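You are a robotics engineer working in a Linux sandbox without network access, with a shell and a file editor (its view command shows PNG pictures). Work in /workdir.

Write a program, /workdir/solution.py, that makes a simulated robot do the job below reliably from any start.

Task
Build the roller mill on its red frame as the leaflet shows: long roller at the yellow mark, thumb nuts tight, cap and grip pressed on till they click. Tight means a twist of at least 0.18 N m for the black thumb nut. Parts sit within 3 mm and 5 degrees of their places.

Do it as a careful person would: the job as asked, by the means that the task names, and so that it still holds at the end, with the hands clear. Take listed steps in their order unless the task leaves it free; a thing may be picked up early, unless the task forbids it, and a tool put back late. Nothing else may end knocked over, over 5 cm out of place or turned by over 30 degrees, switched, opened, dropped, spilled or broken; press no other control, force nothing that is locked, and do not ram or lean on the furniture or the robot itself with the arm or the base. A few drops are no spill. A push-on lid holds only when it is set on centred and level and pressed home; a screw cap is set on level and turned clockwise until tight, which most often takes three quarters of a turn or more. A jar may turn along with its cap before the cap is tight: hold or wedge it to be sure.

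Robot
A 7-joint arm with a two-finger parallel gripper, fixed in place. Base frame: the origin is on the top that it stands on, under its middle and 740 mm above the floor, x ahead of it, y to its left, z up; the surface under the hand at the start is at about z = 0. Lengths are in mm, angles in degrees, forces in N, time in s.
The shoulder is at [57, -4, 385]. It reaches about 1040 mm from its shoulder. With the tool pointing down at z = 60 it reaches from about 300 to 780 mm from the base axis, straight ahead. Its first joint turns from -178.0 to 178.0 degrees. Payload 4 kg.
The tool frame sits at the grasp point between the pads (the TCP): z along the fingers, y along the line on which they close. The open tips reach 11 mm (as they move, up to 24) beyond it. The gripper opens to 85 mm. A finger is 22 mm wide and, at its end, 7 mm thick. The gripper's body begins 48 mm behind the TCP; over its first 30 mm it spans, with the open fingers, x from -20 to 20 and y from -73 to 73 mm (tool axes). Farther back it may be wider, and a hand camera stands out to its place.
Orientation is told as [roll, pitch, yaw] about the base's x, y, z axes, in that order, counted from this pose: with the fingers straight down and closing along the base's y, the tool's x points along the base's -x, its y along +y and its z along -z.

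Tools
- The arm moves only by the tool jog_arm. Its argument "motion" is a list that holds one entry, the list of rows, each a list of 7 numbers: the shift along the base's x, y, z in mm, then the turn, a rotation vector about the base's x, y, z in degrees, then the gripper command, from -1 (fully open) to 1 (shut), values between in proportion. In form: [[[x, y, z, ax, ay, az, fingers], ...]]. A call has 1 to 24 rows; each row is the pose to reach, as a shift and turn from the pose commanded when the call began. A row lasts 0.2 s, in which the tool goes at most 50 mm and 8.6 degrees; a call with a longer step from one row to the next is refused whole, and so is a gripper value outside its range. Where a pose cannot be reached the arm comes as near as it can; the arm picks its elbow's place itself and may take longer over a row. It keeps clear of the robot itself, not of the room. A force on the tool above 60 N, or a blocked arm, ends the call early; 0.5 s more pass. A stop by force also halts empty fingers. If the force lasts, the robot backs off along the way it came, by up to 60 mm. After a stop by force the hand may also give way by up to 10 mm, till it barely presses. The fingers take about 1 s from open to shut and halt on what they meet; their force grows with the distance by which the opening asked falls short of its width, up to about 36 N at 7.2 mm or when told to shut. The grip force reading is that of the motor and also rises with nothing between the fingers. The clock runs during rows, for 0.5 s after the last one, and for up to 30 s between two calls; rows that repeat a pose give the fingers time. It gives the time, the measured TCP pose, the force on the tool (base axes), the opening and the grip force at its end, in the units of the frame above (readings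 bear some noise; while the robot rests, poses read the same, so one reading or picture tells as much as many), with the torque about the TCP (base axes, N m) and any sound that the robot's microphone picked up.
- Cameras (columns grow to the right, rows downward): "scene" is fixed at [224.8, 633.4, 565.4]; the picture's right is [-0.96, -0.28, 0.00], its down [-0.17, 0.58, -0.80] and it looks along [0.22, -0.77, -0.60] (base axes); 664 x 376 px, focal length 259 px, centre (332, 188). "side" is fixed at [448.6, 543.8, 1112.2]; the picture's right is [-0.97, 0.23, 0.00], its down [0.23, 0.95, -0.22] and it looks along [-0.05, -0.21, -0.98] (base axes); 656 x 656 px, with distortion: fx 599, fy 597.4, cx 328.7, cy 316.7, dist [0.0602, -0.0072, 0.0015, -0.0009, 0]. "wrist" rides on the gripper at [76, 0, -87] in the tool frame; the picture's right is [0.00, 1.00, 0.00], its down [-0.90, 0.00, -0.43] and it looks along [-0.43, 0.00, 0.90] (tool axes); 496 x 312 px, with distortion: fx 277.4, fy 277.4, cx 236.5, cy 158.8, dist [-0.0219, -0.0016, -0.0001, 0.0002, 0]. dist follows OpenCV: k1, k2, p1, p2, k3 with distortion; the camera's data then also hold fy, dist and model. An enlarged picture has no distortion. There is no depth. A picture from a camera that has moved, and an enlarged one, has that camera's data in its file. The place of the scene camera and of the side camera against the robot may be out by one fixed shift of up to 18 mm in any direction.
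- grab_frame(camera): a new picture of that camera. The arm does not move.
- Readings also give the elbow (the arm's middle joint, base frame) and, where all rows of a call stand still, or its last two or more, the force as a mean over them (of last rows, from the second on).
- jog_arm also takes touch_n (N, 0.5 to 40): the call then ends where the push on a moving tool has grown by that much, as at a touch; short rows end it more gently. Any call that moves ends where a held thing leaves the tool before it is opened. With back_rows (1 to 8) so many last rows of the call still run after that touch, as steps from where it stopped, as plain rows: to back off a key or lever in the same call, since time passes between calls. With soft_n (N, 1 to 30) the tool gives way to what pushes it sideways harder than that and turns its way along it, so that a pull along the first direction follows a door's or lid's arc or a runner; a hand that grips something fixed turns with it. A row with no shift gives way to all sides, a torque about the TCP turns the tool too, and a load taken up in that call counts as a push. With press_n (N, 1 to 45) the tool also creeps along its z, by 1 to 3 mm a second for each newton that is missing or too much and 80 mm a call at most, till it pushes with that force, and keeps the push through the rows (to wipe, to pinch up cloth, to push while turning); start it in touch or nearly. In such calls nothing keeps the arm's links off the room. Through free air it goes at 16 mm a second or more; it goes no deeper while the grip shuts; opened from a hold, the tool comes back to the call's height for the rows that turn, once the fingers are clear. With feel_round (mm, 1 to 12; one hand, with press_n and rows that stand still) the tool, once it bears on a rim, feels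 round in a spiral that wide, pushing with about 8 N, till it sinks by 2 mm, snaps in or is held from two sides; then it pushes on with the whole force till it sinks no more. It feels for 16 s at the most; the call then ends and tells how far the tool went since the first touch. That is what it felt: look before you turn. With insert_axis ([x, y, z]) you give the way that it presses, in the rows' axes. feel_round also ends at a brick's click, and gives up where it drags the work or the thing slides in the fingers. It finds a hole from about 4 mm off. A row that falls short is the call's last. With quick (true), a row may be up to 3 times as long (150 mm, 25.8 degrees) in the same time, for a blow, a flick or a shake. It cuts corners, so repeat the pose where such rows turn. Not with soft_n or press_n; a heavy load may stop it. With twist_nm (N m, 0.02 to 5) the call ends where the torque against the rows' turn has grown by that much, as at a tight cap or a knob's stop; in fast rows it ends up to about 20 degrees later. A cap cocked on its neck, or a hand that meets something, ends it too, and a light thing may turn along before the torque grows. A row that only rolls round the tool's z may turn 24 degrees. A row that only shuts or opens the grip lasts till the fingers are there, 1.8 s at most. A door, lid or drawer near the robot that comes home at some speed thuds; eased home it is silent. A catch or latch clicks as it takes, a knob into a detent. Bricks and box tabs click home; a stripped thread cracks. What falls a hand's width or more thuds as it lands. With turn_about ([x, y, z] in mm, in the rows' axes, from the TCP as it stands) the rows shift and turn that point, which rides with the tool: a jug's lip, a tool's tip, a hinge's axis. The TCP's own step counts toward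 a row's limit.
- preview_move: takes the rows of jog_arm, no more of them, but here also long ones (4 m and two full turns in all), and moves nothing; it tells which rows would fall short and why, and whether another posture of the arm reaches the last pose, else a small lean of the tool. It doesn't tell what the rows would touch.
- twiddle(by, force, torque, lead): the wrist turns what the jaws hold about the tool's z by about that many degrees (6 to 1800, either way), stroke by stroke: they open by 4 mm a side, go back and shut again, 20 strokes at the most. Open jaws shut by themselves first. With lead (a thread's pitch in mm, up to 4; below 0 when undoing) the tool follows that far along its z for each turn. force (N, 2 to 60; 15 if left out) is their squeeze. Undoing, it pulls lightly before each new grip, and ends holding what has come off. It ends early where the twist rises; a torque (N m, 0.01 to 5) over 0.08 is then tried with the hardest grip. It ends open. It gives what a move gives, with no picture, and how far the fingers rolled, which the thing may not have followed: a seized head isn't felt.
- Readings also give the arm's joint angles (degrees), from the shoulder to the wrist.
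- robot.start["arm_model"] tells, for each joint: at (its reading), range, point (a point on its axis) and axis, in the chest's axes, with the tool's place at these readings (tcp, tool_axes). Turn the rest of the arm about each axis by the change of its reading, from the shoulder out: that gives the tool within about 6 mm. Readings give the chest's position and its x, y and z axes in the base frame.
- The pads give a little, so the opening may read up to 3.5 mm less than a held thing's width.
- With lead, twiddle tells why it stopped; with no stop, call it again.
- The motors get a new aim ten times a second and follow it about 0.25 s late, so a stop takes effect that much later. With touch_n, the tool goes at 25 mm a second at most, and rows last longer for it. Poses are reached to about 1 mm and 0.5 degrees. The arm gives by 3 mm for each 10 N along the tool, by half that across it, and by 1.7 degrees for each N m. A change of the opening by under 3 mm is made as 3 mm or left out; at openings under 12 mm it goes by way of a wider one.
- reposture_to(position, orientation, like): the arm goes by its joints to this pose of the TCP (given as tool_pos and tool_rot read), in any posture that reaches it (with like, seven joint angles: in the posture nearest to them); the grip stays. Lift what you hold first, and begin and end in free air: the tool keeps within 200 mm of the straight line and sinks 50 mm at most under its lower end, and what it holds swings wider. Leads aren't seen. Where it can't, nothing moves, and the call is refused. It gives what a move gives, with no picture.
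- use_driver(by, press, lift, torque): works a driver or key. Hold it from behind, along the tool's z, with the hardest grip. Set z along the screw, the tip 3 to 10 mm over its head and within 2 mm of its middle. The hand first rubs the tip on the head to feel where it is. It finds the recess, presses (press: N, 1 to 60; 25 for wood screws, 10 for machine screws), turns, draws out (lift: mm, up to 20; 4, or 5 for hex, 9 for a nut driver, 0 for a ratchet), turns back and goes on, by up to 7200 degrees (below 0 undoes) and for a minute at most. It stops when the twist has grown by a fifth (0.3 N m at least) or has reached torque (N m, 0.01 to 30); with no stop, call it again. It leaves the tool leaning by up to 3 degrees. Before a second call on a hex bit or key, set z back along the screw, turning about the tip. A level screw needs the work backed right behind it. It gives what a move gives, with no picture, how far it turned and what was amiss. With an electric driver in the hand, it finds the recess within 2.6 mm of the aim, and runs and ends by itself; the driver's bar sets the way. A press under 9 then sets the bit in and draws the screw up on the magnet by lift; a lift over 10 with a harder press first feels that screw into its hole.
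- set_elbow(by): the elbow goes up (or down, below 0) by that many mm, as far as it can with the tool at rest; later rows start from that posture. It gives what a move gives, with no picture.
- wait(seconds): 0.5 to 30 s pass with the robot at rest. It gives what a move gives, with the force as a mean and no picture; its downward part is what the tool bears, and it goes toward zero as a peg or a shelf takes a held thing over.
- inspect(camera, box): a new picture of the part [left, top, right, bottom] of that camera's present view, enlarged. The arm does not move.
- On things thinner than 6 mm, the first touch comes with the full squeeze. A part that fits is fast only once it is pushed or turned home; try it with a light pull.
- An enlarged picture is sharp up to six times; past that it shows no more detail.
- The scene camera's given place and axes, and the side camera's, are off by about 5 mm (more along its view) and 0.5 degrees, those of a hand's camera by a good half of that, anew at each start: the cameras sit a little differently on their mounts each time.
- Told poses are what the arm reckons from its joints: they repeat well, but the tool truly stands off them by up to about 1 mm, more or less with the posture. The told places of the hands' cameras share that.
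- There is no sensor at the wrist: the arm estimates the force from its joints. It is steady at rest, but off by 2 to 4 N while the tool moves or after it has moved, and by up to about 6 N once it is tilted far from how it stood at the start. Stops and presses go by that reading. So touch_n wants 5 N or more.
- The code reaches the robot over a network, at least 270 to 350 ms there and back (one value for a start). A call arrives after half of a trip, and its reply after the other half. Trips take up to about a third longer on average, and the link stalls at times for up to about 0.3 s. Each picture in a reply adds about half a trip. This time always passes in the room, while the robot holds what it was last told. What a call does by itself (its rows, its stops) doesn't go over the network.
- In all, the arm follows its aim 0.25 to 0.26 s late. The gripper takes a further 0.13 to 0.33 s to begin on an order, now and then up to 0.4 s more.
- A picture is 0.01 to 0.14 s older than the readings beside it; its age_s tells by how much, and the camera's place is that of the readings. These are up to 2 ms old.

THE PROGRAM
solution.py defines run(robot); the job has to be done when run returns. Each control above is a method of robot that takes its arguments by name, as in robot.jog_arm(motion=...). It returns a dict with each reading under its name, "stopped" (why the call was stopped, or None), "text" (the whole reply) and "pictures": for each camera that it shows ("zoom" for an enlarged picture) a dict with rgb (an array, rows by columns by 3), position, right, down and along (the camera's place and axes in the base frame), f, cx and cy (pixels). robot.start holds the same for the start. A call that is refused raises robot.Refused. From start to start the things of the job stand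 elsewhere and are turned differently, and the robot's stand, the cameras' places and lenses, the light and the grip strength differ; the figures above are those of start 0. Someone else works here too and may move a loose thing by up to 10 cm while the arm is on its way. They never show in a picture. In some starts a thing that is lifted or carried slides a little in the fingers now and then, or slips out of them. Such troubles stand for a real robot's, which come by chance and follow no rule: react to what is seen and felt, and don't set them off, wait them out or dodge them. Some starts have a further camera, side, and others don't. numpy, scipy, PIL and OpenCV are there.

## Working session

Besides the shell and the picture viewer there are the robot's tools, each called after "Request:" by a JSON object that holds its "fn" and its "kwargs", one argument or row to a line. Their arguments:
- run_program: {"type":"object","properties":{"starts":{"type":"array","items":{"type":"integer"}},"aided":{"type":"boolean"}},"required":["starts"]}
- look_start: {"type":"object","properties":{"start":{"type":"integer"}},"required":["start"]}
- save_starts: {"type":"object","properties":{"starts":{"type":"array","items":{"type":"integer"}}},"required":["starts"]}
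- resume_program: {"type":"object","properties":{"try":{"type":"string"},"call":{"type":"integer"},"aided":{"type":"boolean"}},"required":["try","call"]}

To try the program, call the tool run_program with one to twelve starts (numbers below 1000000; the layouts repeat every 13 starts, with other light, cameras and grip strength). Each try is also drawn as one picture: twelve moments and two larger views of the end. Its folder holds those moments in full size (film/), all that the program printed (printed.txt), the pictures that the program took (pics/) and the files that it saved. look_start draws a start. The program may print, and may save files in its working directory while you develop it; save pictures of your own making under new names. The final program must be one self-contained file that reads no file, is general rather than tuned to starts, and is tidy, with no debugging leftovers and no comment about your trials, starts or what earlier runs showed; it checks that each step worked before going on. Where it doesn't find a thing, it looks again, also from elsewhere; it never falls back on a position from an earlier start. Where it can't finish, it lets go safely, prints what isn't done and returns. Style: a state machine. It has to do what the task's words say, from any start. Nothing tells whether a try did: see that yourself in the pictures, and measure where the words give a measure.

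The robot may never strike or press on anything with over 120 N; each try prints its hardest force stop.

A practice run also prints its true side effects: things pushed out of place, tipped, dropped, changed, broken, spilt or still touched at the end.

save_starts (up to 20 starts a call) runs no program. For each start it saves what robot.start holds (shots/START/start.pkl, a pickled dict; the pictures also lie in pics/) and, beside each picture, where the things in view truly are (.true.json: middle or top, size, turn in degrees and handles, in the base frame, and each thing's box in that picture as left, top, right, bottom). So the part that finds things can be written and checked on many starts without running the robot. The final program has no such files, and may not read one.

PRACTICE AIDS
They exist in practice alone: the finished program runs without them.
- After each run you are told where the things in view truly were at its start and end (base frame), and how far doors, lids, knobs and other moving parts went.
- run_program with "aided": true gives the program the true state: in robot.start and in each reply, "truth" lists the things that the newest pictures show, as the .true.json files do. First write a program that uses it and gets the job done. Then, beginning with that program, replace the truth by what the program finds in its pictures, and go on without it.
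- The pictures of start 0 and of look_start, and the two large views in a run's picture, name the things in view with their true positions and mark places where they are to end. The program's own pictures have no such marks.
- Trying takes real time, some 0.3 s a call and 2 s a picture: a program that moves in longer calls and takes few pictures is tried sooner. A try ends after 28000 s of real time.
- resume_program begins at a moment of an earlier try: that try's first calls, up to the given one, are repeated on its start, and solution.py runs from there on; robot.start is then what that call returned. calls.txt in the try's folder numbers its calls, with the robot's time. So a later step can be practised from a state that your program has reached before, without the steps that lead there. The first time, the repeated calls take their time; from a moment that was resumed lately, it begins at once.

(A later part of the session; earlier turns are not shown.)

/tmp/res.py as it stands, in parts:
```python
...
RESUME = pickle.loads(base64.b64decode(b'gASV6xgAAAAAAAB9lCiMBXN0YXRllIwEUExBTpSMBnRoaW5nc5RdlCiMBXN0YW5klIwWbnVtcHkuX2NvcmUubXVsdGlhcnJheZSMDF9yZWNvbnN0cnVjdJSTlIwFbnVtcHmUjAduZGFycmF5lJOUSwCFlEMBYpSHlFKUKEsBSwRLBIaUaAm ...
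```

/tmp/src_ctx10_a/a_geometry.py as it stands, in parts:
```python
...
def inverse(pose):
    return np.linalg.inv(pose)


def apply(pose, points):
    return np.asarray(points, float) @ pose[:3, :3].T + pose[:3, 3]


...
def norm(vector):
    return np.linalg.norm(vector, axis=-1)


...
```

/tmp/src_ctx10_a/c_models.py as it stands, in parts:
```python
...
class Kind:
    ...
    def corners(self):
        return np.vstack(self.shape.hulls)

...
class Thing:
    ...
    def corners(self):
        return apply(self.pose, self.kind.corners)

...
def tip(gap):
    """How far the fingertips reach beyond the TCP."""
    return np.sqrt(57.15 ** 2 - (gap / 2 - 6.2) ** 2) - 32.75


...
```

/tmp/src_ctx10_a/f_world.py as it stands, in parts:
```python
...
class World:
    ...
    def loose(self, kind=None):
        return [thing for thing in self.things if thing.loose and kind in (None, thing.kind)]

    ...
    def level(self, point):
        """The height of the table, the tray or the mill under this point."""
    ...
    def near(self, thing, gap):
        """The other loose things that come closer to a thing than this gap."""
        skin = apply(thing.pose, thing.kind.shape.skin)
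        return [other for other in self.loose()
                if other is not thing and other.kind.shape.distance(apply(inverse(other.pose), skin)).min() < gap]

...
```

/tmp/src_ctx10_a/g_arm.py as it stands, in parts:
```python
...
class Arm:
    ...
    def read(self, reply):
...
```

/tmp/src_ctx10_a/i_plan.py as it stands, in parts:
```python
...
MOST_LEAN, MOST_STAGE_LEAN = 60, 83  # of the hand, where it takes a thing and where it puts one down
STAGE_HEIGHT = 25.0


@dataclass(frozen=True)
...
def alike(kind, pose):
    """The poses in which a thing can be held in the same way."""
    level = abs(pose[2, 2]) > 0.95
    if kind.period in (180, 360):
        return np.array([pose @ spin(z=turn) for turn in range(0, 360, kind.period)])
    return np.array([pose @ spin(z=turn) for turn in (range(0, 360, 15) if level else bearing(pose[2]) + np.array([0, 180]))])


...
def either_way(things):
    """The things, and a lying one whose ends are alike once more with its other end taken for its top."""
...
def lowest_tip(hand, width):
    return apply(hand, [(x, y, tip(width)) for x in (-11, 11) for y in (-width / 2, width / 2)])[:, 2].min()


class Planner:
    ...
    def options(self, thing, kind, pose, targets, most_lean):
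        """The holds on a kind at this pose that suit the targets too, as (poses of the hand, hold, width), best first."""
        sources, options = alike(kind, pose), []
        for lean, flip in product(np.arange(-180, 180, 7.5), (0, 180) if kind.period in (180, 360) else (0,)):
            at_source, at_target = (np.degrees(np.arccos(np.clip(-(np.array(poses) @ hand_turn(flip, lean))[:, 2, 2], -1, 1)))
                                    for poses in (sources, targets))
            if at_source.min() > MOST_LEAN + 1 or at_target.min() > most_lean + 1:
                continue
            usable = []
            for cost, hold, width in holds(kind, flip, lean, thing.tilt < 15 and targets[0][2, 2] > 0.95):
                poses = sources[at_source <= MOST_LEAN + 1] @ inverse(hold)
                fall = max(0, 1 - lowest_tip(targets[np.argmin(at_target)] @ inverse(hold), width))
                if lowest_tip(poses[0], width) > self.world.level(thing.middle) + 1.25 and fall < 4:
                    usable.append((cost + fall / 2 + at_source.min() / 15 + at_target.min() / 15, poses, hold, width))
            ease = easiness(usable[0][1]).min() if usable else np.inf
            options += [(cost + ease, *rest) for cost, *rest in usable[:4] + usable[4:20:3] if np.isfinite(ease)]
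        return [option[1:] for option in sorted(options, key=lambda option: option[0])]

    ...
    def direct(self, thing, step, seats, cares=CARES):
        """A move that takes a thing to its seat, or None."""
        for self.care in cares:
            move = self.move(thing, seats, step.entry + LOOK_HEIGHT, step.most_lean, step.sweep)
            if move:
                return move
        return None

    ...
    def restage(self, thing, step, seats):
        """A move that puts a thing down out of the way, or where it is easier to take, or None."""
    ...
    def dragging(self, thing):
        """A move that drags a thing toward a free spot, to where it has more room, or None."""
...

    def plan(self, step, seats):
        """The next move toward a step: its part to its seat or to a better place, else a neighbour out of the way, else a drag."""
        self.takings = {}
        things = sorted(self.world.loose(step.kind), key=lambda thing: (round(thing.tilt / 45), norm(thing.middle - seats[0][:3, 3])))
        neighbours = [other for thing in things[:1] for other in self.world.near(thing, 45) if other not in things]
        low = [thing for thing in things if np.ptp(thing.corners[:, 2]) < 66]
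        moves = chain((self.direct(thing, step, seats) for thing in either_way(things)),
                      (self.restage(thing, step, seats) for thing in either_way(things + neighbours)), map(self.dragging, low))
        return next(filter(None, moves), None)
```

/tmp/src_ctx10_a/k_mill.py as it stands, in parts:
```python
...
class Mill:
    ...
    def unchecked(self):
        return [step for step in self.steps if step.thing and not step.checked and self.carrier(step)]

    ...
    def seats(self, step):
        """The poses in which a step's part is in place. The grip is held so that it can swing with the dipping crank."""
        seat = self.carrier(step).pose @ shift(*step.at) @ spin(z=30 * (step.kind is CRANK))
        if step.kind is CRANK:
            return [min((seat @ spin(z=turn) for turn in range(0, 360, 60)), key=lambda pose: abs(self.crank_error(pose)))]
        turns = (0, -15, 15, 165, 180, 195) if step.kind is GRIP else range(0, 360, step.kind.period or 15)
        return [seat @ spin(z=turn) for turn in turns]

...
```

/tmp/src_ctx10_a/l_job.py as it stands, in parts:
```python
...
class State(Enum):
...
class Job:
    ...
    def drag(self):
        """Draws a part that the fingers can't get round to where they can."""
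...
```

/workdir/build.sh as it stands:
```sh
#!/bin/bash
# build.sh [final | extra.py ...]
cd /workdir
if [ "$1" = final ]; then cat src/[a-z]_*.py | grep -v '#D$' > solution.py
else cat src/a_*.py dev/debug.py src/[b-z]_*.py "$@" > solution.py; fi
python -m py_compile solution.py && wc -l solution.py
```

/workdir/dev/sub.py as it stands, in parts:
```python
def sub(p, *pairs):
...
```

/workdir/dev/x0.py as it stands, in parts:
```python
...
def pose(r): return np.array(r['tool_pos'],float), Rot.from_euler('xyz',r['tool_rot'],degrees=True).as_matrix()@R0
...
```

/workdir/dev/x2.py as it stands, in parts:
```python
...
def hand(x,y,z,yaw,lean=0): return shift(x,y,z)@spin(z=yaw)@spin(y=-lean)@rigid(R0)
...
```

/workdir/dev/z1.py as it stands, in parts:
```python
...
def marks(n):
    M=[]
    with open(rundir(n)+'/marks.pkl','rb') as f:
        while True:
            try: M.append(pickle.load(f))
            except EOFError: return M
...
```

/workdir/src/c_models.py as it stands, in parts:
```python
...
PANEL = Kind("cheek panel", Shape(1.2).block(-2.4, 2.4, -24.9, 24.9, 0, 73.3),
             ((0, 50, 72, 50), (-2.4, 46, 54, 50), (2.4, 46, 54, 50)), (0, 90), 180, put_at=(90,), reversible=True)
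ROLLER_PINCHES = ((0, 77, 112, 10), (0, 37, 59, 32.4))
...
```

```bash
cd /workdir; sed -n 267,402p runs/033_start56/log.txt | grep -v " read \|travel" | cut -c1-200 | head -50; cat dev/z1.py dev/z2.py dev/res.py dev/z8.py
```

```text
[460] HARNESS DROP bush [361.92 252.44  70.23]
[461] TROUBLE dropped by the harness 
[461] STATE RECOVER bush at the marked side
[462] STATE FIND_PARTS bush at the marked side
[472]   identify None [220.3  302.22  10.  ] []
[485]   no route to [-10.04 -41.77 368.38] [-85.67 -34.5    0.   136.33  13.7   84.63  63.61]
[509]   no route to [-124.04  -94.58  357.57] [-105.99  -27.16   30.    133.41   16.7    59.34  -12.58]
[518]   no route to [-132.05  -16.42  349.76] [ 88.39  -2.68 -60.   124.98 -21.4   74.88 141.02]
[523]   identify None [ 588.11 -153.88   10.  ] []
[531]   no route to [-186.94   -4.3   315.85] [ 93.6   -7.9  -60.   130.3  -26.69  55.8  -77.81]
[535]   mill 103 match 0.73 off home [ 0.21 -0.02  0.16] -0.02
[536]   seat search 104 0.17 [ 0.1  -0.22 -0.4 ]
[554]   identify None [ 588.31 -151.45   10.  ] []
[571]   no route to [-132.05  -46.42  349.76] [ 90.9   -7.02 -60.   126.57 -25.77  75.63 140.8 ]
[601]   no route to [-186.94   -4.3   315.85] [ 93.6   -7.9  -60.   130.3  -26.69  55.8  -77.81]
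[622]   no route to [-181.78   15.32  315.85] [ 97.41   1.84 -60.   126.42 -15.61  56.98 -68.4 ]
[629]   mill 115 match 0.73 off home [ 0.04 -0.03  0.18] -0.06
[630]   seat search 116 0.18 [ 0.11 -0.13 -0.35]
[635]   identify 117 [250.16 240.38  23.91] [('bush', 90, 0.26), ('bush', 90, 0.25), ('bush', 0, 0.16), ('bush', 73, 0.14), ('bush', 180, 0.12)]
[638]   identify 118 [250.12 300.38  23.92] [('bush', 90, 0.35), ('bush', 0, 0.2), ('bush', 73, 0.18), ('bush', 73, 0.15), ('bush', 180, 0.12)]
[641]   identify 119 [310.16 240.41  23.92] [('bush', 73, 0.34), ('bush', 90, 0.26), ('bush', 180, 0.2), ('bush', 0, 0.17)]
[644]   identify 120 [310.12 300.41  23.93] [('bush', 90, 0.44), ('bush', 0, 0.36), ('bush', 73, 0.33), ('bush', 90, 0.21)]
[648]   identify 121 [370.16 240.45  23.92] [('bush', 0, 0.38), ('bush', 180, 0.26), ('bush', 73, 0.21), ('bush', 90, 0.19)]
[650]   identify 122 [370.12 300.45  23.93] [('bush', 90, 0.54), ('bush', 0, 0.39), ('bush', 73, 0.24), ('bush', 90, 0.19)]
[654]   identify 123 [430.16 240.49  23.93] [('bush', 73, 0.16), ('bush', 90, 0.1), ('bush', 90, 0.08), ('bush', 0, 0.04)]
[656]   identify 124 [430.12 300.49  23.94] [('bush', 90, 0.41), ('bush', 90, 0.33), ('bush', 73, 0.08), ('bush', 0, 0.05)]
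[663]   second look 122 125 bush [355.06 277.96  34.5 ] tilt 10.1 score 0.42 from 0.54
[671]   second look 120 126 bush [336.5  312.09  24.94] tilt 90.0 score 0.29 from 0.44
[680]   second look 124 127 bush [409.71 311.29   9.77] tilt 89.5 score 0.39 from 0.41
[688]   second look 121 128 bush [356.77 272.58  33.12] tilt 34.35 score 0.64 from 0.38
[688] found bush [356.77 272.58  33.12] 34.35 0.64 
[688] STATE PLAN bush at the marked side
[923]   plan bush [503.47 184.81   9.04] tilt 0.0 lean 0.0 direct Care(wary=0.0, room=0.8, air=7, drops=(0, 1, 2.5, 4))
[923] STATE DRAG bush at the marked side
# z1.py RUN : plan at each PLAN mark in which the run found no plan
exec(open('dev/lib.py').read())
import time
def marks(n):
    M=[]
    with open(rundir(n)+'/marks.pkl','rb') as f:
        while True:
            try: M.append(pickle.load(f))
            except EOFError: return M
def setup(d,s):
    rb=FakeRobot(pickle.load(open(f'/workdir/shots/{s if s<17 else s%13}/start.pkl','rb')))
    job=Job(rb); global RESUME; RESUME=d; restore(job,None); RESUME=None
    job.arm.pose=d['hand']; job.arm.joints=d['joints']; job.arm.gap=d['gap']
    return job
if __name__=='__main__' and len(sys.argv)>1 and sys.argv[0].endswith('z1.py'):
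  name=sys.argv[1]; M=marks(name); s=int(name.split('_')[1])
  idx=eval(sys.argv[2]) if len(sys.argv)>2 else [i for i,d in enumerate(M[:-1]) if d['state']=='PLAN' and M[i+1]['state'] in('RECOVER','FINISH')][:3]
  for i in idx:
    job=setup(M[i],s); st=job.mill.next_step(); t0=time.time()
    print(i,st.name,[(t.middle.round(1),round(t.tilt)) for t in job.world.loose(st.kind)])
    m=job.planner.plan(st,job.mill.seats(st))
    if m is None: print('  NONE',round(time.time()-t0,1)); continue
    print('  ',m.thing.kind.name,'drag' if m.hold is None else 'stage' if m.stage else 'direct',m.reach.pose[:3,3],'lean',round(angle_between(m.reach.pose[:3,2],-UP)),'out',(m.way_out-m.reach.pose)[:3,3],round(time.time()-t0,1),'s')
# why can a thing not be taken: count the stages at which poses fail
exec(open('dev/z1.py').read().split("if __name__")[0])
name=sys.argv[1]; M=marks(name); s=int(name.split('_')[1]); kind=KINDS[sys.argv[2]]
i=next(i for i,d in enumerate(M) if d['state']=='DRAG' and kind.name in d['step'])-1
job=setup(M[i],s); w=job.world; pl=job.planner; th=w.loose(kind)[0]; print(th.middle, bearing(th.pose[:3,2]), w.walls, [(t.kind.name,t.middle.round()) for t in w.things if t is not th and norm(t.middle-th.middle)<150])
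pl.care=CARES[-1]; pl.taken=(th,)
for lean in np.arange(-180,180,7.5):
  for src in alike(kind,th.pose):
    l=angle_between((src@hand_turn(0,lean))[:3,2],-UP)
    if l>61: continue
    H=[h for h in holds(kind,0,lean,False) if lowest_tip(src@inverse(h[1]),h[2])>1.25][:12]
    if not H: print(lean,'no hold'); continue
    P=np.array([src@inverse(h[1]) for h in H]); wd=H[0][2]
    e=easiness(P); cl=[w.clearance(apply(p,hand_points(round(wd+8))),(th,),0,30) for p in P]; k=int(np.argmax(cl))
    print(f"lean {lean:6.1f} tool lean {l:3.0f} toward {bearing(-P[k][:3,2]):5.0f} cam {bearing(P[k][:3,0]):5.0f} ease {e[k]:5.1f} clear {cl[k]:6.1f} posture {w.posture(P[k]) is not None} take {pl.taking(th,P,wd) is not None}")
# res.py RUN_START [index]: lists the PLAN marks, or builds a solution that resumes at one
import sys,pickle,glob,base64,subprocess
a=sys.argv[1].split('_'); d=glob.glob(f'/workdir/runs/{int(a[0]):03d}_start{a[1]}*')[0]
M=[]
with open(d+'/marks.pkl','rb') as f:
    while True:
        try: M.append(pickle.load(f))
        except EOFError: break
if len(sys.argv)<3:
    print(' | '.join(f"{i}:{m['step']}@{m['calls']}" for i,m in enumerate(M) if m['state']=='PLAN'))
else:
    m=M[int(sys.argv[2])]
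    open('/tmp/res.py','w').write('import base64\nRESUME = pickle.loads(base64.b64decode(%r))\n'%base64.b64encode(pickle.dumps(m)))
    subprocess.run(['./build.sh','/tmp/res.py']+sys.argv[3:]); print('try',d.split('/')[-1],'call',m['calls'],m['state'],m['step'])
# fuzz: a part dropped at a random place and rest; chain of plans. z8.py RUN seed count
exec(open('dev/z1.py').read().split("if __name__")[0])
name=sys.argv[1]; M=marks(name); s=int(name.split('_')[1]); rng=np.random.default_rng(int(sys.argv[2]))
plans=[d for d in M if d['state']=='PLAN' and d['step']]
cases=[(k,r) for k in (BUSH,PANEL,LONG_ROLLER,SHORT_ROLLER,WASHER,TUBE,PLATE,NUT,GEAR,CRANK,CAP,GRIP) for r in k.rests[1:] or k.rests]
if len(sys.argv)>4: cases=[c for c in cases if c[0].name in sys.argv[4].split(',')]
for n in range(int(sys.argv[3])):
    kind,rest=cases[n%len(cases)]
    ds=[d for d in plans if next(x for x in leaflet_steps() if x.name==d['step']).kind is kind]
    if not ds: continue
    job=setup(ds[-1],s); w=job.world; st=job.mill.next_step(); pl=job.planner
    for t in w.loose(kind): w.things.remove(t)
    while True:
        p=job.mill.frame.middle*(1,1,0)+np.r_[rng.normal(0,130,2),0]
        th=Thing(kind,shift(*p)@spin(z=rng.uniform(0,360))@rest); lv=w.level(th.middle); th.pose=shift(z=lv)@th.pose
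        if w.inside_table([p])[0]>30 and w.clearance(apply(th.pose,kind.shape.skin)+UP*1,table=False)>0.5: break
    w.things.append(th); out=[]; t0=time.time(); loc=apply(inverse(job.mill.frame.pose),th.middle).round(); start=(th.middle.round(),round(th.tilt))
    for rep in range(7):
        m=pl.plan(st,job.mill.seats(st))
        if m is None: out.append('NONE'); break
        t=m.thing
        if m.hold is None: out.append('DRAG'); t.pose=shift(*(m.way_out-m.reach.pose)[:3,3])@t.pose; continue
        if not m.stage: out.append('direct'); break
        r=pl.placing_as_held(t,m.hold,m.width,m.stage,25,(0,)); t.pose=nearest(m.stage,r.pose@m.hold)
        out.append(('' if t is th else t.kind.name)+f'stage{t.tilt:.0f}')
        if t.kind is BUSH and t.tilt>45 and t.tilt<100: t.pose=shift(*t.middle*(1,1,0))@spin(z=bearing(t.pose[:3,2]))@BUSH.resting(spin(y=73))
        if t.kind in (GEAR,CRANK) and t.tilt<65: t.pose=shift(*t.middle*(1,1,0))@spin(z=rng.uniform(0,360))@t.kind.rests[0]
    print(n,kind.name,*start,'on mill',loc,' '.join(out),f'{time.time()-t0:.0f}s',flush=True)
```

View /workdir/runs/033_start56/film.png

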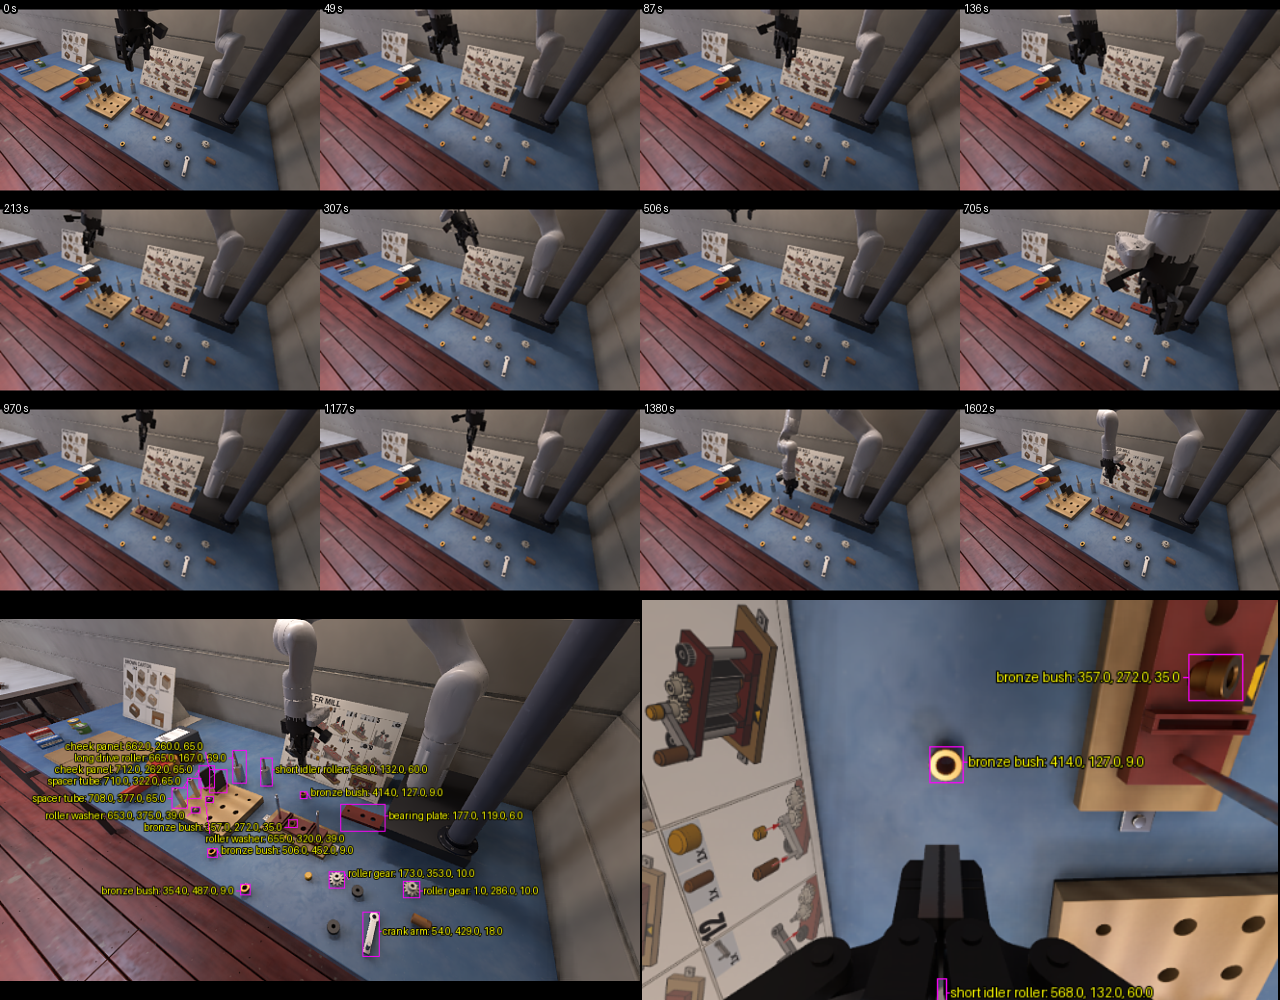

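```bash
cd /workdir; grep -n -B12 -A3 "HARNESS DROP crank" runs/033_start57/log.txt | cut -c1-200; for s in 52 55; do echo == $s; grep -n "TROUBLE\|HARNESS\|  plan.*stage\|STATE DRAG\|seat search\|PRESS_HOME" -A0 runs/033_start$s/log.txt | cut -c1-170; grep "^\[[0-9]*\] found" runs/033_start$s/log.txt | tail -7; done; grep -n -A12 "left the tool" runs/031_start37/log.txt | grep "found\|plan\|TROUBLE" | head; grep "TROUBLE\|  plan cheek\|found cheek" runs/031_start37/log.txt runs/029_start18/log.txt | cut -c1-170 | head -30
```

```text
1065-[1390]    read 2069.7 [251.4 273.6  73.7] F [0.7 2.6 2.4] gap 26.4  
1066-[1390]    read 2070.9 [251.6 273.6  73.8] F [0.8 2.3 2.4] gap 26.4  
1067-[1391]   refit 228 crank match 0.76 by [-0.3   0.57  0.01] [ 0.   -0.    0.23]
1068-[1391]    read 2072.5 [251.6 273.5  73.8] F [0.5 2.4 2.3] gap 26.4  
1069-[1392]    read 2075.9 [250.7 273.3  25.2] F [1.4 2.6 1.2] gap 26.4  
1070-[1393]    read 2078.1 [251.1 273.7  25.6] F [1.3 2.4 1.9] gap 14.0  
1071-[1394]    read 2080.1 [251.2 273.9  49.9] F [ 2.1  2.2 -0.5] gap 14.0  
1072-[1395]    read 2081.4 [251.  273.7  49.6] F [ 2.3  2.  -0.6] gap 14.0  
1073-[1395]   load 229 crank match 0.74 by [ 0.12 -0.04 -0.23] [-0.1  -0.84  0.13] gap 14.0 F -0.6
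1074-[1395] STATE FIT crank
1075-[1403]    read 2094.4 [467.3 -10.9 253.1] F [-0.7  3.2  0.3] gap 14.0  
1076-[1404]    read 2095.8 [467.4 -52.6 225.6] F [0.1 2.2 0. ] gap 14.0  
1077:[1404] HARNESS DROP crank [475.5  -50.47 218.09]
1078-[1406]    read 2099.7 [467.3 -52.6 225.2] F [0.1 2.4 1. ] gap 0.0  
1079-[1406] TROUBLE dropped by the harness 
1080-[1406] STATE RECOVER crank
== 52
448:[521] HARNESS DROP spacer tube [517.25 214.42 187.27]
--
450:[523] TROUBLE dropped by the harness 
--
486:[546] TROUBLE the cheek panel at the other side does not sit in its place 
--
547:[587] TROUBLE the cheek panel at the other side does not sit in its place 
--
751:[791]   plan bush [414.2   62.42   8.92] tilt 180.0 lean 22.5 stage Care(wary=6, room=0.8, air=18.0, drops=(0, 1, 2.5, 4))
--
790:[830]   plan bush [563.85  57.52   9.88] tilt 73.0 lean 20.5 stage Care(wary=6, room=0.8, air=18.0, drops=(0, 1, 2.5, 4))
--
919:[1023] HARNESS DROP thumb nut [189.03 340.4   50.41]
--
921:[1024] TROUBLE dropped by the harness 
--
1028:[1211]   plan gear [150.18  93.98   9.92] tilt 0.0 lean 37.5 stage Care(wary=6, room=0.8, air=18.0, drops=(0, 1, 2.5, 4))
--
1105:[1294]   plan crank [-125.23  185.56   18.03] tilt 0.0 lean 7.5 stage Care(wary=0.0, room=0.8, air=7, drops=(0, 1, 2.5, 4))
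--
1177:[1393]   plan grip [ 75.71 290.36  11.  ] tilt 90.0 lean 15.0 stage Care(wary=6, room=0.8, air=18.0, drops=(0, 1, 2.5, 4))
--
1203:[1419]   plan grip [246.87 339.79  11.05] tilt 90.0 lean 15.0 stage Care(wary=6, room=0.8, air=18.0, drops=(0, 1, 2.5, 4))
--
1285:[1564]   plan cap [379.55 232.28   6.66] tilt 0.0 lean 45.0 stage Care(wary=6, room=0.8, air=18.0, drops=(0, 1, 2.5, 4))
--
1330:[1591] HARNESS DROP cap [390.55 203.43 209.94]
--
1332:[1593] TROUBLE dropped by the harness 
--
1352:[1633]   plan cap [580.42 146.15   9.59] tilt 90.0 lean 0.0 stage Care(wary=6, room=0.8, air=18.0, drops=(0, 1, 2.5, 4))
--
1378:[1658]   plan cap [379.   341.26   9.55] tilt 90.0 lean 60.0 stage Care(wary=6, room=0.8, air=18.0, drops=(0, 1, 2.5, 4))
[222] found gear [150.18  93.98   9.92] 0.0 0.75 
[237] found crank [-125.23  185.56   18.03] 0.0 0.52 
[256] found long roller [678.48  77.61  68.94] 0.0 0.6 
[533] found spacer tube [516.77 214.41  64.93] 0.0 0.71 
[826] found bush [563.85  57.52   9.88] 73.0 0.69 
[1038] found thumb nut [189.04 340.21   8.03] 0.0 0.61 
[1607] found cap [580.42 146.15   9.59] 90.0 0.74 
== 55
592:[718] HARNESS DROP spacer tube [650.91 341.06 160.99]
--
594:[720] TROUBLE dropped by the harness 
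--
675:[831]   seat search 168 0.18 [ 0.94 -0.72 53.99]
--
726:[893]   seat search 183 0.09 [ 0.19  0.11 96.17]
--
768:[944] HARNESS DROP spacer tube [513.59 297.76 180.17]
--
770:[945] TROUBLE dropped by the harness 
--
971:[1110] HARNESS DROP bush [430.95 345.55 156.28]
--
973:[1112] TROUBLE dropped by the harness 
--
1221:[1555] HARNESS DROP crank [307.54 403.76 137.91]
--
1223:[1556] TROUBLE dropped by the harness 
--
1269:[1648]   plan grip [113.72 226.87  11.  ] tilt 90.0 lean 45.0 stage Care(wary=6, room=0.8, air=18.0, drops=(0, 1, 2.5, 4))
--
1302:[1695]   plan grip [143.65 394.67  11.05] tilt 90.0 lean 22.5 stage Care(wary=6, room=0.8, air=18.0, drops=(0, 1, 2.5, 4))
--
1382:[1845] STATE PRESS_HOME grip
--
1421:[1910] HARNESS DROP cap [267.57 390.25  55.74]
--
1423:[1912] TROUBLE dropped by the harness 
[217] found gear [ 34.49 480.05  10.11] 0.0 0.79 
[410] found bush [487.48 257.84  22.78] 0.0 0.67 
[933] found spacer tube [650.14 341.56  64.94] 0.0 0.68 
[961] found spacer tube [513.81 296.98  36.97] 0.0 0.57 
[1116] found bush [430.23 345.84   9.05] 0.0 0.65 
[1566] found crank [326.84 383.73  18.01] 0.0 0.69 
[1918] found cap [266.25 387.88   6.88] 0.0 0.83 
237-[462] TROUBLE the part slipped out of the fingers
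718-[827] TROUBLE the part slipped out of the fingers
729-[832] found bush [381.3  306.4    8.99] 0.0
runs/031_start37/log.txt:[426]   plan cheek panel [719.69 207.44  64.65] tilt 0.0 lean 0.0 direct Care(wary=6, room=0.8, air=18.0, drops=(0, 1))
runs/031_start37/log.txt:[451]   plan cheek panel [769.69 207.43  64.65] tilt 0.0 lean 7.5 direct Care(wary=6, room=0.8, air=18.0, drops=(0, 1))
runs/031_start37/log.txt:[462] TROUBLE the part slipped out of the fingers
runs/031_start37/log.txt:[485] found cheek panel [440.84 300.27   9.66] 87.72
runs/031_start37/log.txt:[497]   plan cheek panel [440.84 300.27   9.66] tilt 92.28 lean 11.39 stage Care(wary=6, room=0.8, air=18.0, drops=(0, 1, 2.5, 4))
runs/031_start37/log.txt:[522] found cheek panel [474.01 369.78   2.4 ] 90.0
runs/031_start37/log.txt:[522]   plan cheek panel [474.01 369.78   2.4 ] tilt 90.0 lean 60.0 direct Care(wary=6, room=0.8, air=18.0, drops=(0, 1))
runs/031_start37/log.txt:[741] TROUBLE the cheek panel at the marked side does not sit in its place
runs/031_start37/log.txt:[741]   plan cheek panel [429.34 220.06  66.37] tilt 2.86 lean 4.64 direct Care(wary=6, room=0.8, air=18.0, drops=(0, 1))
runs/031_start37/log.txt:[811] TROUBLE the fingers did not close on the part
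runs/031_start37/log.txt:[815] TROUBLE the bush is no longer there
runs/031_start37/log.txt:[827] TROUBLE the part slipped out of the fingers
runs/031_start37/log.txt:[1152] TROUBLE the gear is no longer there
runs/029_start18/log.txt:[119] TROUBLE the hand was stopped on its way
runs/029_start18/log.txt:[146]   plan cheek panel [ 667.31 -290.61   64.65] tilt 0.0 lean 0.0 direct Care(wary=6, room=0.8, air=18.0, drops=(0, 1))
runs/029_start18/log.txt:[156] TROUBLE the arm was stopped on its way
runs/029_start18/log.txt:[278] found cheek panel [ 562.72 -134.12    2.59] 90.0
runs/029_start18/log.txt:[279]   plan cheek panel [ 703.04 -325.59   64.65] tilt 0.0 lean 0.0 direct Care(wary=6, room=0.8, air=18.0, drops=(0, 1))
runs/029_start18/log.txt:[319] TROUBLE there is no cheek panel that the hand can take
runs/029_start18/log.txt:[339] TROUBLE there is no cheek panel that the hand can take
runs/029_start18/log.txt:[363] TROUBLE there is no cheek panel that the hand can take
```

```bash
cd /workdir; export OMP_NUM_THREADS=1; python - <<'E'
exec(open('dev/sub.py').read())
sub('c_', ("(0, 90), 180, put_at=(90,), reversible=True)", "(0, 90), 180, rolls=(90,),\n             put_at=(90,), reversible=True)"))
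sub('i_', ("level = abs(pose[2, 2]) > 0.95\n", "level = abs(pose[2, 2]) > 0.75\n"),
 ("""    return apply(hand, [(x, y, tip(width)) for x in (-11, 11) for y in (-width / 2, width / 2)])[:, 2].min()""",
  """    corners = np.array([(x, y, tip(width), 1) for x in (-11, 11) for y in (-width / 2, width / 2)])
    return (hand[..., 2, :] @ corners.T).min(-1)"""),
 ("sources, options = alike(kind, pose), []", "sources, level, options = alike(kind, pose), self.world.level(thing.middle), []"),
 ("""                fall = max(0, 1 - lowest_tip(targets[np.argmin(at_target)] @ inverse(hold), width))
                if lowest_tip(poses[0], width) > self.world.level(thing.middle) + 1.25 and fall < 4:
""", """                poses = poses[lowest_tip(poses, width) > level + 1.25]
                fall = max(0, 1 - lowest_tip(targets[np.argmin(at_target)] @ inverse(hold), width))
                if len(poses) and fall < 4:
"""))
s=open('src/i_plan.py').read()
i=s.index("    def plan(self, step, seats):")
s=s[:i]+'''    def moves(self, things, neighbours, step, seats):
        """The moves to try, best first: a thing to its seat or to a better place, a neighbour out of the way, a drag."""
        yield from (self.direct(thing, step, seats) for thing in either_way(things) if thing.kind is step.kind)
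        yield from (self.restage(thing, step, seats) for thing in either_way(things + neighbours))
        yield from (self.dragging(thing) for thing in things if np.ptp(thing.corners[:, 2]) < TALL)

    def plan(self, step, seats):
        """The next move toward a step, or None. Whatever lies on its seat is dealt with first."""
        world, seated, self.takings = self.world, Thing(step.kind, seats[0]), {}
        parts = sorted(world.loose(step.kind), key=lambda thing: (round(thing.tilt / 45), norm(thing.middle - seated.middle)))
        neighbours = [other for thing in parts[:1] for other in world.near(thing, 45) + world.near(seated, 30) if other not in parts]
        moves = chain(self.moves(world.near(seated, 3), [], step, seats), self.moves(parts, neighbours, step, seats))
        return next(filter(None, moves), None)


'''
s=s.replace("STAGE_HEIGHT = 25.0\n","STAGE_HEIGHT = 25.0\nTALL = 66.0  # a drag would topple what is taller\n")
open('src/i_plan.py','w').write(s)
E
./build.sh; python - <<'E'
import sys
exec(open('dev/z1.py').read().split("if __name__")[0])
for n in ('33_56','33_53'):
    M=marks(n); print([(i,d['state'],d['calls']) for i,d in enumerate(M)][:32])
E
python dev/z1.py 33_56 "[7]"
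```

```text
2493 solution.py
[(0, 'FIND_ROOM', 0), (1, 'FIND_PARTS', 30), (2, 'PLAN', 218), (3, 'TAKE', 218), (4, 'FIT', 229), (5, 'RECOVER', 232), (6, 'FIND_PARTS', 233), (7, 'PLAN', 341), (8, 'DRAG', 341), (9, 'FIND_PARTS', 351), (10, 'PLAN', 356), (11, 'DRAG', 356), (12, 'FIND_PARTS', 369), (13, 'PLAN', 374), (14, 'DRAG', 374), (15, 'FIND_PARTS', 387), (16, 'PLAN', 393), (17, 'DRAG', 393), (18, 'FIND_PARTS', 404), (19, 'PLAN', 409), (20, 'DRAG', 409), (21, 'FIND_PARTS', 420), (22, 'PLAN', 426), (23, 'DRAG', 426), (24, 'FIND_PARTS', 436), (25, 'PLAN', 441), (26, 'DRAG', 441), (27, 'FIND_PARTS', 452), (28, 'PLAN', 458), (29, 'DRAG', 458), (30, 'FIND_PARTS', 468), (31, 'PLAN', 473)]
[(0, 'FIND_ROOM', 0), (1, 'FIND_PARTS', 30), (2, 'PLAN', 73), (3, 'TAKE', 73), (4, 'FIT', 84), (5, 'CHECK', 100), (6, 'PLAN', 102), (7, 'TAKE', 102), (8, 'FIT', 114), (9, 'RECOVER', 118), (10, 'FIND_PARTS', 119), (11, 'PLAN', 246), (12, 'TAKE', 246), (13, 'FIT', 256), (14, 'CHECK', 267), (15, 'PLAN', 269), (16, 'TAKE', 269), (17, 'FIT', 281), (18, 'CHECK', 297), (19, 'PLAN', 299), (20, 'TAKE', 299), (21, 'FIT', 309), (22, 'RECOVER', 312), (23, 'FIND_PARTS', 314), (24, 'PLAN', 426), (25, 'TAKE', 426), (26, 'FIT', 437), (27, 'RECOVER', 439), (28, 'FIND_PARTS', 441), (29, 'PLAN', 451), (30, 'CHECK', 454), (31, 'PLAN', 455)]
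7 bush at the marked side [(array([503.5, 184.8,   9. ]), 0), (array([505.9, 453.5,   8.9]), 0), (array([353.4, 487.6,   9. ]), 0), (array([356.8, 272.6,  33.1]), 34)]
   bush drag [357.82 269.09  70.52] lean 0 out [ 0. 80.  0.] 8.7 s
```

```bash
cd /workdir; cat dev/debug.py; ls dev
```

```text
import pickle, time, re
np.set_printoptions(precision=2, suppress=True, linewidth=190)
_LOG = dict(file=None, views=[], t0=time.time())


def note(*a):
    if _LOG["file"] is None:
        _LOG["file"] = open("log.txt", "w")
    print(f"[{time.time() - _LOG['t0']:.0f}]", *[round(float(x), 2) if isinstance(x, (float, np.floating)) else x for x in a], file=_LOG["file"], flush=True)


def extra(text):
    known = ("t:", "tool_", "wrist_force", "moment", "finger_gap", "grip_force", "joint angles", "elbow", "chest", "joints allow", "mean force", "stopped:", "picture", "zoom")
    return " | ".join(l for l in text.split("\n") if l.strip() and not l.strip().startswith(known))[:400]


def keep(view, arm):
    view.number = len(_LOG["views"])
    _LOG["views"].append(1)
    ok, png = cv2.imencode(".png", view.rgb.astype(np.uint8))
    state = [(t.kind.name, t.pose, t.loose) for t in arm.world.things]
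    with open("views.pkl", "ab") as f:
        pickle.dump(dict(png=png, given=view.given, told=view.told, pose=view.pose, f=view.focal, c=view.centre, gap=arm.gap, hand=arm.pose, state=state,
                         joints=arm.joints, table=arm.world.table, below=arm.world.unknown_below, load=arm.load.kind.name if arm.load else None, hold=arm.hold), f)


def mark(job, state):
    w = job.world
    idx = lambda t: None if t is None or t not in w.things else w.things.index(t)
    d = dict(state=state.name, things=[(t.kind.name, t.pose, t.loose) for t in w.things], table=w.table, below=w.unknown_below,
             steps=[idx(s.thing) for s in job.mill.steps], correction=job.camera.correction, mount=job.camera.mount, blue=job.finder.blue,
             calls=_LOG.get("calls", 0), lens=_LOG["lens"], step=job.mill.next_step().name if job.mill.next_step() else "",  hand=job.arm.pose, aim=job.arm.aim, opening=job.arm.opening, joints=job.arm.joints, gap=job.arm.gap, focus=job.focus,
             home=job.mill.home, checked=[s.checked for s in job.mill.steps])
    with open("marks.pkl", "ab") as f:
        pickle.dump(d, f)


RESUME = None


class Counted:
    def __init__(self, robot):
        self._robot, self.start, self.Refused = robot, dict(robot.start), robot.Refused
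        if RESUME:
            _LOG["calls"] = RESUME["calls"]
            self.start["pictures"] = {"wrist": dict(RESUME["lens"], rgb=np.zeros((312, 496, 3), np.uint8))}
        _LOG["lens"] = {k: v for k, v in self.start["pictures"]["wrist"].items() if k != "rgb"}

    def __getattr__(self, name):
        def call(**kw):
            _LOG["calls"] = _LOG.get("calls", 0) + 1
            return getattr(self._robot, name)(**kw)
        return call


def restore(job, state):
    d = RESUME
    if not d:
        return state
    kinds = {k.name: k for k in globals().values() if isinstance(k, Kind)}
    w = job.world
    w.things = [Thing(kinds[n], p, l) for n, p, l in d["things"]]
    w.add_table(d["table"])
    w.unknown_below = d["below"]
    for s, i in zip(job.mill.steps, d["steps"]):
        s.thing = None if i is None else w.things[i]
    for s, c in zip(job.mill.steps, d.get("checked", [True] * 99)):
        s.checked = c
    job.mill.home = d.get("home", job.mill.frame.pose if job.mill.frame else None)
    job.camera.correction, job.camera.mount, job.finder.blue, job.focus = d["correction"], d["mount"], d["blue"], d["focus"]
    job.arm.aim, job.arm.opening = d["aim"], d["opening"]
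    return State[d["state"]]


debug.py
drop.py
fix8.pkl
fix8b.pkl
lay.py
lg
lib.py
m1.py
m10.py
m11.py
m12.py
m13.py
m2.py
m3.py
m4.py
m5.py
m6.py
m7.py
m8.py
m9.py
meas.py
mont.py
ov.py
ov2.py
p1.py
p2.py
p3.py
q1.py
q2.py
q3.py
q4.py
q5.py
res.py
s1.py
show.py
sub.py
t1.py
t2.py
t3.py
t4.py
t5.py
x0.py
x1.py
x2.py
x3.py
x4.py
x5.py
y1.py
y2.py
y3.py
y4.py
y5.py
y6.py
y7.py
z1.py
z2.py
z3.py
z4.py
z5.py
z6.py
z7.py
z8.py
```

```bash
cd /workdir; cat > dev/stop.py <<'E'


# practice only: ends once the step at which the try was resumed is done and checked
_plan = Job.plan


def _plan_stop(self):
    step = next(s for s in self.mill.steps if s.name == RESUME["step"])
    if step.thing and not self.mill.unchecked():
        return State.DONE
    return _plan(self)


Job.plan = _plan_stop
E
python dev/res.py 33_56 7 dev/stop.py
```

```text
2509 solution.py
try 033_start56 call 341 PLAN bush at the marked side
```

Request:
{"fn": "resume_program", "kwargs": {
  "try": "033_start56",
  "call": 341
}}

```text
start 56: the program ran to its end; ended at 1270 s after 180 calls; force stops 0; side effects: none; picture: runs/034_start56/film.png
truly, at the start (base frame, mm): bronze bush middle [354.0, 487.0, 9.0], turned -174.0 degrees; bronze bush middle [503.0, 184.0, 9.0], turned 57.0 degrees; long drive roller middle [665.0, 167.0, 69.0], turned 113.0 degrees; roller washer middle [653.0, 375.0, 39.0], turned -178.0 degrees; spacer tube middle [708.0, 377.0, 65.0], turned -178.0 degrees; cheek panel middle [712.0, 262.0, 65.0], turned -178.0 degrees; roller gear middle [1.0, 286.0, 10.0], turned -157.0 degrees; bronze bush middle [506.0, 452.0, 9.0], turned -130.0 degrees; bronze bush middle [417.0, 126.0, 9.0], turned -139.0 degrees; short idler roller middle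 [568.0, 132.0, 60.0], turned 22.0 degrees; roller washer middle [655.0, 320.0, 39.0], turned -178.0 degrees; spacer tube middle [710.0, 322.0, 65.0], turned -178.0 degrees; cheek panel middle [662.0, 260.0, 65.0], turned -178.0 degrees; roller gear middle [173.0, 353.0, 10.0], turned 4.0 degrees; bearing plate middle [177.0, 119.0, 6.0], turned -178.0 degrees; crank arm middle [54.0, 429.0, 18.0], turned 97.0 degrees
truly, at the end (base frame, mm): bronze bush middle [354.0, 487.0, 9.0], turned -174.0 degrees; bronze bush middle [399.0, 129.0, 9.0], turned 105.0 degrees; long drive roller middle [665.0, 167.0, 69.0], turned 113.0 degrees; roller washer middle [653.0, 375.0, 39.0], turned -178.0 degrees; spacer tube middle [708.0, 377.0, 65.0], turned -178.0 degrees; cheek panel middle [712.0, 262.0, 65.0], turned -178.0 degrees; roller gear middle [1.0, 286.0, 10.0], turned -157.0 degrees; bronze bush middle [506.0, 452.0, 9.0], turned -130.0 degrees; bronze bush middle [356.0, 265.0, 37.0], turned 179.0 degrees; short idler roller middle [568.0, 132.0, 60.0], turned 22.0 degrees; roller washer middle [655.0, 320.0, 39.0], turned -178.0 degrees; spacer tube middle [710.0, 322.0, 65.0], turned -178.0 degrees; cheek panel middle [662.0, 260.0, 65.0], turned -178.0 degrees; roller gear middle [173.0, 353.0, 10.0], turned 4.0 degrees; bearing plate middle [177.0, 119.0, 6.0], turned -178.0 degrees; crank arm middle [54.0, 429.0, 18.0], turned 97.0 degrees
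bush at the marked side: the hand was stopped on its way
bush at the marked side: the hand was stopped on its way
bush at the marked side: the hand was stopped on its way
bush at the marked side: the hand was stopped on its way
bush at the marked side: the hand was stopped on its way
bush at the marked side: the hand was stopped on its way
bush at the marked side: the hand was stopped on its way
bush at the marked side: the hand was stopped on its way
bush at the marked side: the hand was stopped on its way
Not done: bush at the marked side, bush at the other side, cheek panel at the marked side, cheek panel at the other side, long roller, short roller, washer on the long roller, washer on the short roller, spacer tube at the marked side, spacer tube at the other side, bearing plate, upper bush on the long roller, upper bush on the short roller, thumb nut at the marked side, thumb nut at the other side, gear on the long roller, gear on the short roller, crank, grip, cap
```

```bash
cd /workdir; head -30 runs/034_start56/log.txt | cut -c1-200; grep -v " read \|travel\|no route" runs/034_start56/log.txt | sed -n 8,50p | cut -c1-180
```

```text
[312]    read 920.7 [449.2 134.4  41.9] F [ 2.2 -1.   5.2] gap 0.0  
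[312] STATE PLAN bush at the marked side
[320]   plan bush [356.77 272.58  33.12] tilt 34.35 lean 0.0 direct Care(wary=0.0, room=0.8, air=7, drops=(0, 1, 2.5, 4))
[320] STATE DRAG bush at the marked side
[325]    read 929.8 [449.2 134.5  41.9] F [ 2.3 -1.3  5.2] gap 0.0  
[326]   travel 2 legs to [357.82 269.09  94.52] [ 42.1   42.42   0.   115.63  -0.    21.95 -72.1 ] [[350.0, 233.0, 102.0]]
[328]    read 932.1 [349.9 233.9 101.8] F [ 0.8 -2.1  1.4] gap 0.0  
[330]    read 936.9 [358.  268.9  94.4] F [ 1.1 -3.8 -0.3] gap 0.0  
[331]    read 938.8 [358.1 268.9  74.7] F [ 1.1 -1.5  0.7] gap 0.0  
[333]    read 941.4 [358.6 269.9  71.9] F [-0.2 -2.1  2.1] gap 0.0 stopped in row 9: the force on the tool changed by as much as was asked; the commanded pose now lies on the row's line, as far along 
[337]    read 946.8 [357.6 349.3  27.6] F [-0.1 -2.3  3.3] gap 0.0  
[338]    read 948.1 [357.7 349.2  27.7] F [-0.1 -2.2  3.3] gap 0.0  
[338]    read 949.2 [357.7 349.   28.7] F [-0.6 -1.9  1.8] gap 0.0  
[339]    read 950.5 [357.7 349.1  28.7] F [-0.7 -1.9  1.7] gap 0.0  
[340]    read 952.6 [357.5 349.4  49.6] F [ 0.2 -2.3 -2.1] gap 0.0  
[342]    read 956.0 [358.  349.2  97.9] F [ 0.2 -1.9 -0.6] gap 0.0  
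[342] STATE FIND_PARTS bush at the marked side
[343]    read 958.9 [358.  349.2  97.5] F [ 0.3 -2.1 -0.3] gap 85.2  
[344]   travel 1 legs to [362.49 353.8  357.57] [ 56.06  18.99   0.    93.95  11.4   60.77 -61.09] []
[345]    read 961.7 [362.1 354.7 357.7] F [ 1.  -1.3  0. ] gap 85.2  
[346]    read 963.0 [362.2 354.5 357.3] F [ 1.  -1.2 -0.1] gap 85.2  
[348]   identify 1 [444.85 129.24  10.  ] [('bush', 0, 0.66), ('bush', 73, 0.23), ('bush', 90, 0.18), ('bush', 90, 0.14)]
[348] found bush [444.94 132.14   8.94] 0.0 0.66 
[348] STATE PLAN bush at the marked side
[350]   plan bush [444.94 132.14   8.94] tilt 0.0 lean 0.0 direct Care(wary=6, room=0.8, air=18.0, drops=(0, 1))
[350] STATE TAKE bush at the marked side
[351]    read 969.3 [362.2 354.5 357.3] F [ 0.9 -2.2 -0.4] gap 34.8  
[351]   travel 1 legs to [444.94 132.14  83.14] [ 18.95  44.32   0.   114.62   0.    21.06  56.06] []
[353]    read 976.3 [444.9 132.4  83. ] F [-0.7 -1.3  2. ] gap 34.8  
[353]    read 977.8 [444.8 132.3  83. ] F [-0.5 -1.4  2.1] gap 34.8  
[350]   plan bush [444.94 132.14   8.94] tilt 0.0 lean 0.0 direct Care(wary=6, room=0.8, air=18.0, drops=(0, 1))
[350] STATE TAKE bush at the marked side
[354]   upended 0.24 as it is 0.66
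[354]   refit 2 bush match 0.66 by [ 0.35 -0.11 -0.01] [0. 0. 0.]
[359]   load 3 bush match 0.72 by [ 0.09 -0.03  0.13] [ 0.15  0.09 -0.  ] gap 22.1 F 1.8
[359] STATE FIT bush at the marked side
[366]   load poor 4 0.54
[369]   load 4 bush match 0.58 by [ 0.18  0.05 -0.38] [-0.11 -0.23 -0.  ] gap 22.1 F 0.6
[371]   mill 6 match 0.73 off home [ 0.41 -0.26  0.2 ] -0.04
[372]   sight 7 frame match 0.66 by [-0.03 -0.01  0.  ] 0.0
[374] TROUBLE the hand was stopped on its way 
[374] STATE RECOVER bush at the marked side
[376] STATE PUT_DOWN bush at the marked side
[384]   load 8 bush match 0.76 by [-0.02 -0.02  0.19] [-0.13  2.36  0.01] gap 22.1 F -0.3
[389]   load 9 bush match 0.71 by [-0.03  0.    0.07] [-0.    0.03  0.  ] gap 22.1 F -1.6
[393] STATE FIND_PARTS bush at the marked side
[393] STATE PLAN bush at the marked side
[393]   plan bush [399.44 129.79   9.  ] tilt 0.0 lean 0.0 direct Care(wary=6, room=0.8, air=18.0, drops=(0, 1))
[393] STATE TAKE bush at the marked side
[396]   upended 0.2 as it is 0.66
[396]   refit 10 bush match 0.66 by [-0.26  0.26 -0.01] [ 0. -0.  0.]
[402]   load 11 bush match 0.74 by [-0.13  0.01  0.07] [-0.15 -0.29 -0.  ] gap 21.6 F -1.3
[402] STATE FIT bush at the marked side
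[408]   load poor 12 0.54
[411]   load 12 bush match 0.58 by [ 0.21  0.03 -0.33] [-0.15  0.02 -0.  ] gap 21.6 F 1.9
[414]   mill 14 match 0.74 off home [ 0.73 -0.4  -0.03] -0.07
[415]   sight 15 frame match 0.66 by [-0.09  0.    0.  ] 0.0
[416] TROUBLE the hand was stopped on its way 
[416] STATE RECOVER bush at the marked side
[418] STATE FIT bush at the marked side
[422]   load 16 bush match 0.55 by [ 0.17 -0.05 -0.28] [ 0.14  0.74 -0.  ] gap 21.6 F 0.5
[423]   mill 17 match 0.74 off home [0.34 0.11 0.12] -0.11
[424]   sight 18 frame match 0.63 by [0.06 0.07 0.  ] 0.0
[426] TROUBLE the hand was stopped on its way 
[426] STATE RECOVER bush at the marked side
[427] STATE FIT bush at the marked side
[429]   load poor 19 0.53
[433]   load 19 bush match 0.57 by [ 0.11 -0.   -0.2 ] [ 0.05 -0.16 -0.  ] gap 21.6 F -1.1
[435]   mill 21 match 0.75 off home [0.39 0.15 0.19] -0.1
[435]   sight 22 frame match 0.66 by [0.11 0.04 0.  ] 0.0
[437] TROUBLE the hand was stopped on its way 
[437] STATE RECOVER bush at the marked side
[439] STATE PUT_DOWN bush at the marked side
```

```bash
cd /workdir; sed -n '1,4p;228,236p;330,345p' runs/033_start56/calls.txt | cut -c1-150; wc -l runs/033_start56/calls.txt; grep -c REFUSED runs/033_start56/log.txt; grep -n "STATE DRAG" -B3 -A6 runs/033_start56/log.txt | head -14 | cut -c1-150
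```

```text
1 0.9 s jog_arm
2 5.3 s reposture_to
3 6.6 s wait
4 7.0 s inspect
228 578.4 s jog_arm
229 581.2 s reposture_to
230 582.6 s wait
231 582.9 s inspect
232 586.1 s reposture_to
233 588.6 s reposture_to
234 590.0 s wait
235 590.4 s inspect
236 593.9 s reposture_to
330 859.2 s reposture_to
331 860.5 s wait
332 860.9 s inspect
333 871.5 s reposture_to
334 872.9 s wait
335 873.2 s inspect
336 906.2 s jog_arm
337 909.8 s reposture_to
338 912.3 s jog_arm
339 915.1 s jog_arm
340 920.6 s jog_arm
341 921.9 s wait
342 923.0 s jog_arm
343 924.3 s wait
344 926.3 s jog_arm
345 929.0 s jog_arm
517 runs/033_start56/calls.txt
6
398-[688] found bush [356.77 272.58  33.12] 34.35 0.64 
399-[688] STATE PLAN bush at the marked side
400-[923]   plan bush [503.47 184.81   9.04] tilt 0.0 lean 0.0 direct Care(wary=0.0, room=0.8, air=7, drops=(0, 1, 2.5, 4))
401:[923] STATE DRAG bush at the marked side
402-[930]    read 906.2 [315.7 347.3 386.9] F [ 0.8 -2.  -0.4] gap 0.0  
403-[930]   travel 1 legs to [504.22 190.01  78.11] [23.16 49.73  0.   99.24 -0.   31.03 21.84] []
404-[931]    read 909.8 [503.9 189.4  78. ] F [ 0.4 -2.7  1.5] gap 0.0  
405-[932]    read 912.3 [504.1 189.7  47.3] F [ 0.4 -1.9  1.6] gap 0.0  
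406-[933]    read 915.1 [504.1 190.   41.6] F [-0.8 -3.2  2.6] gap 0.0 stopped in row 10: the force on the tool changed by as much as was asked; the c
407-[937]    read 920.6 [448.9 134.8  41.6] F [ 0.  -0.8  9.8] gap 0.0  
--
419-[946] found bush [446.37 129.19   9.07] 0.0 0.64 
420-[946] STATE PLAN bush at the marked side
421-[1126]   plan bush [446.37 129.19   9.07] tilt 0.0 lean 0.0 direct Care(wary=0.0, room=0.8, air=7, drops=(0, 1, 2.5, 4))
```

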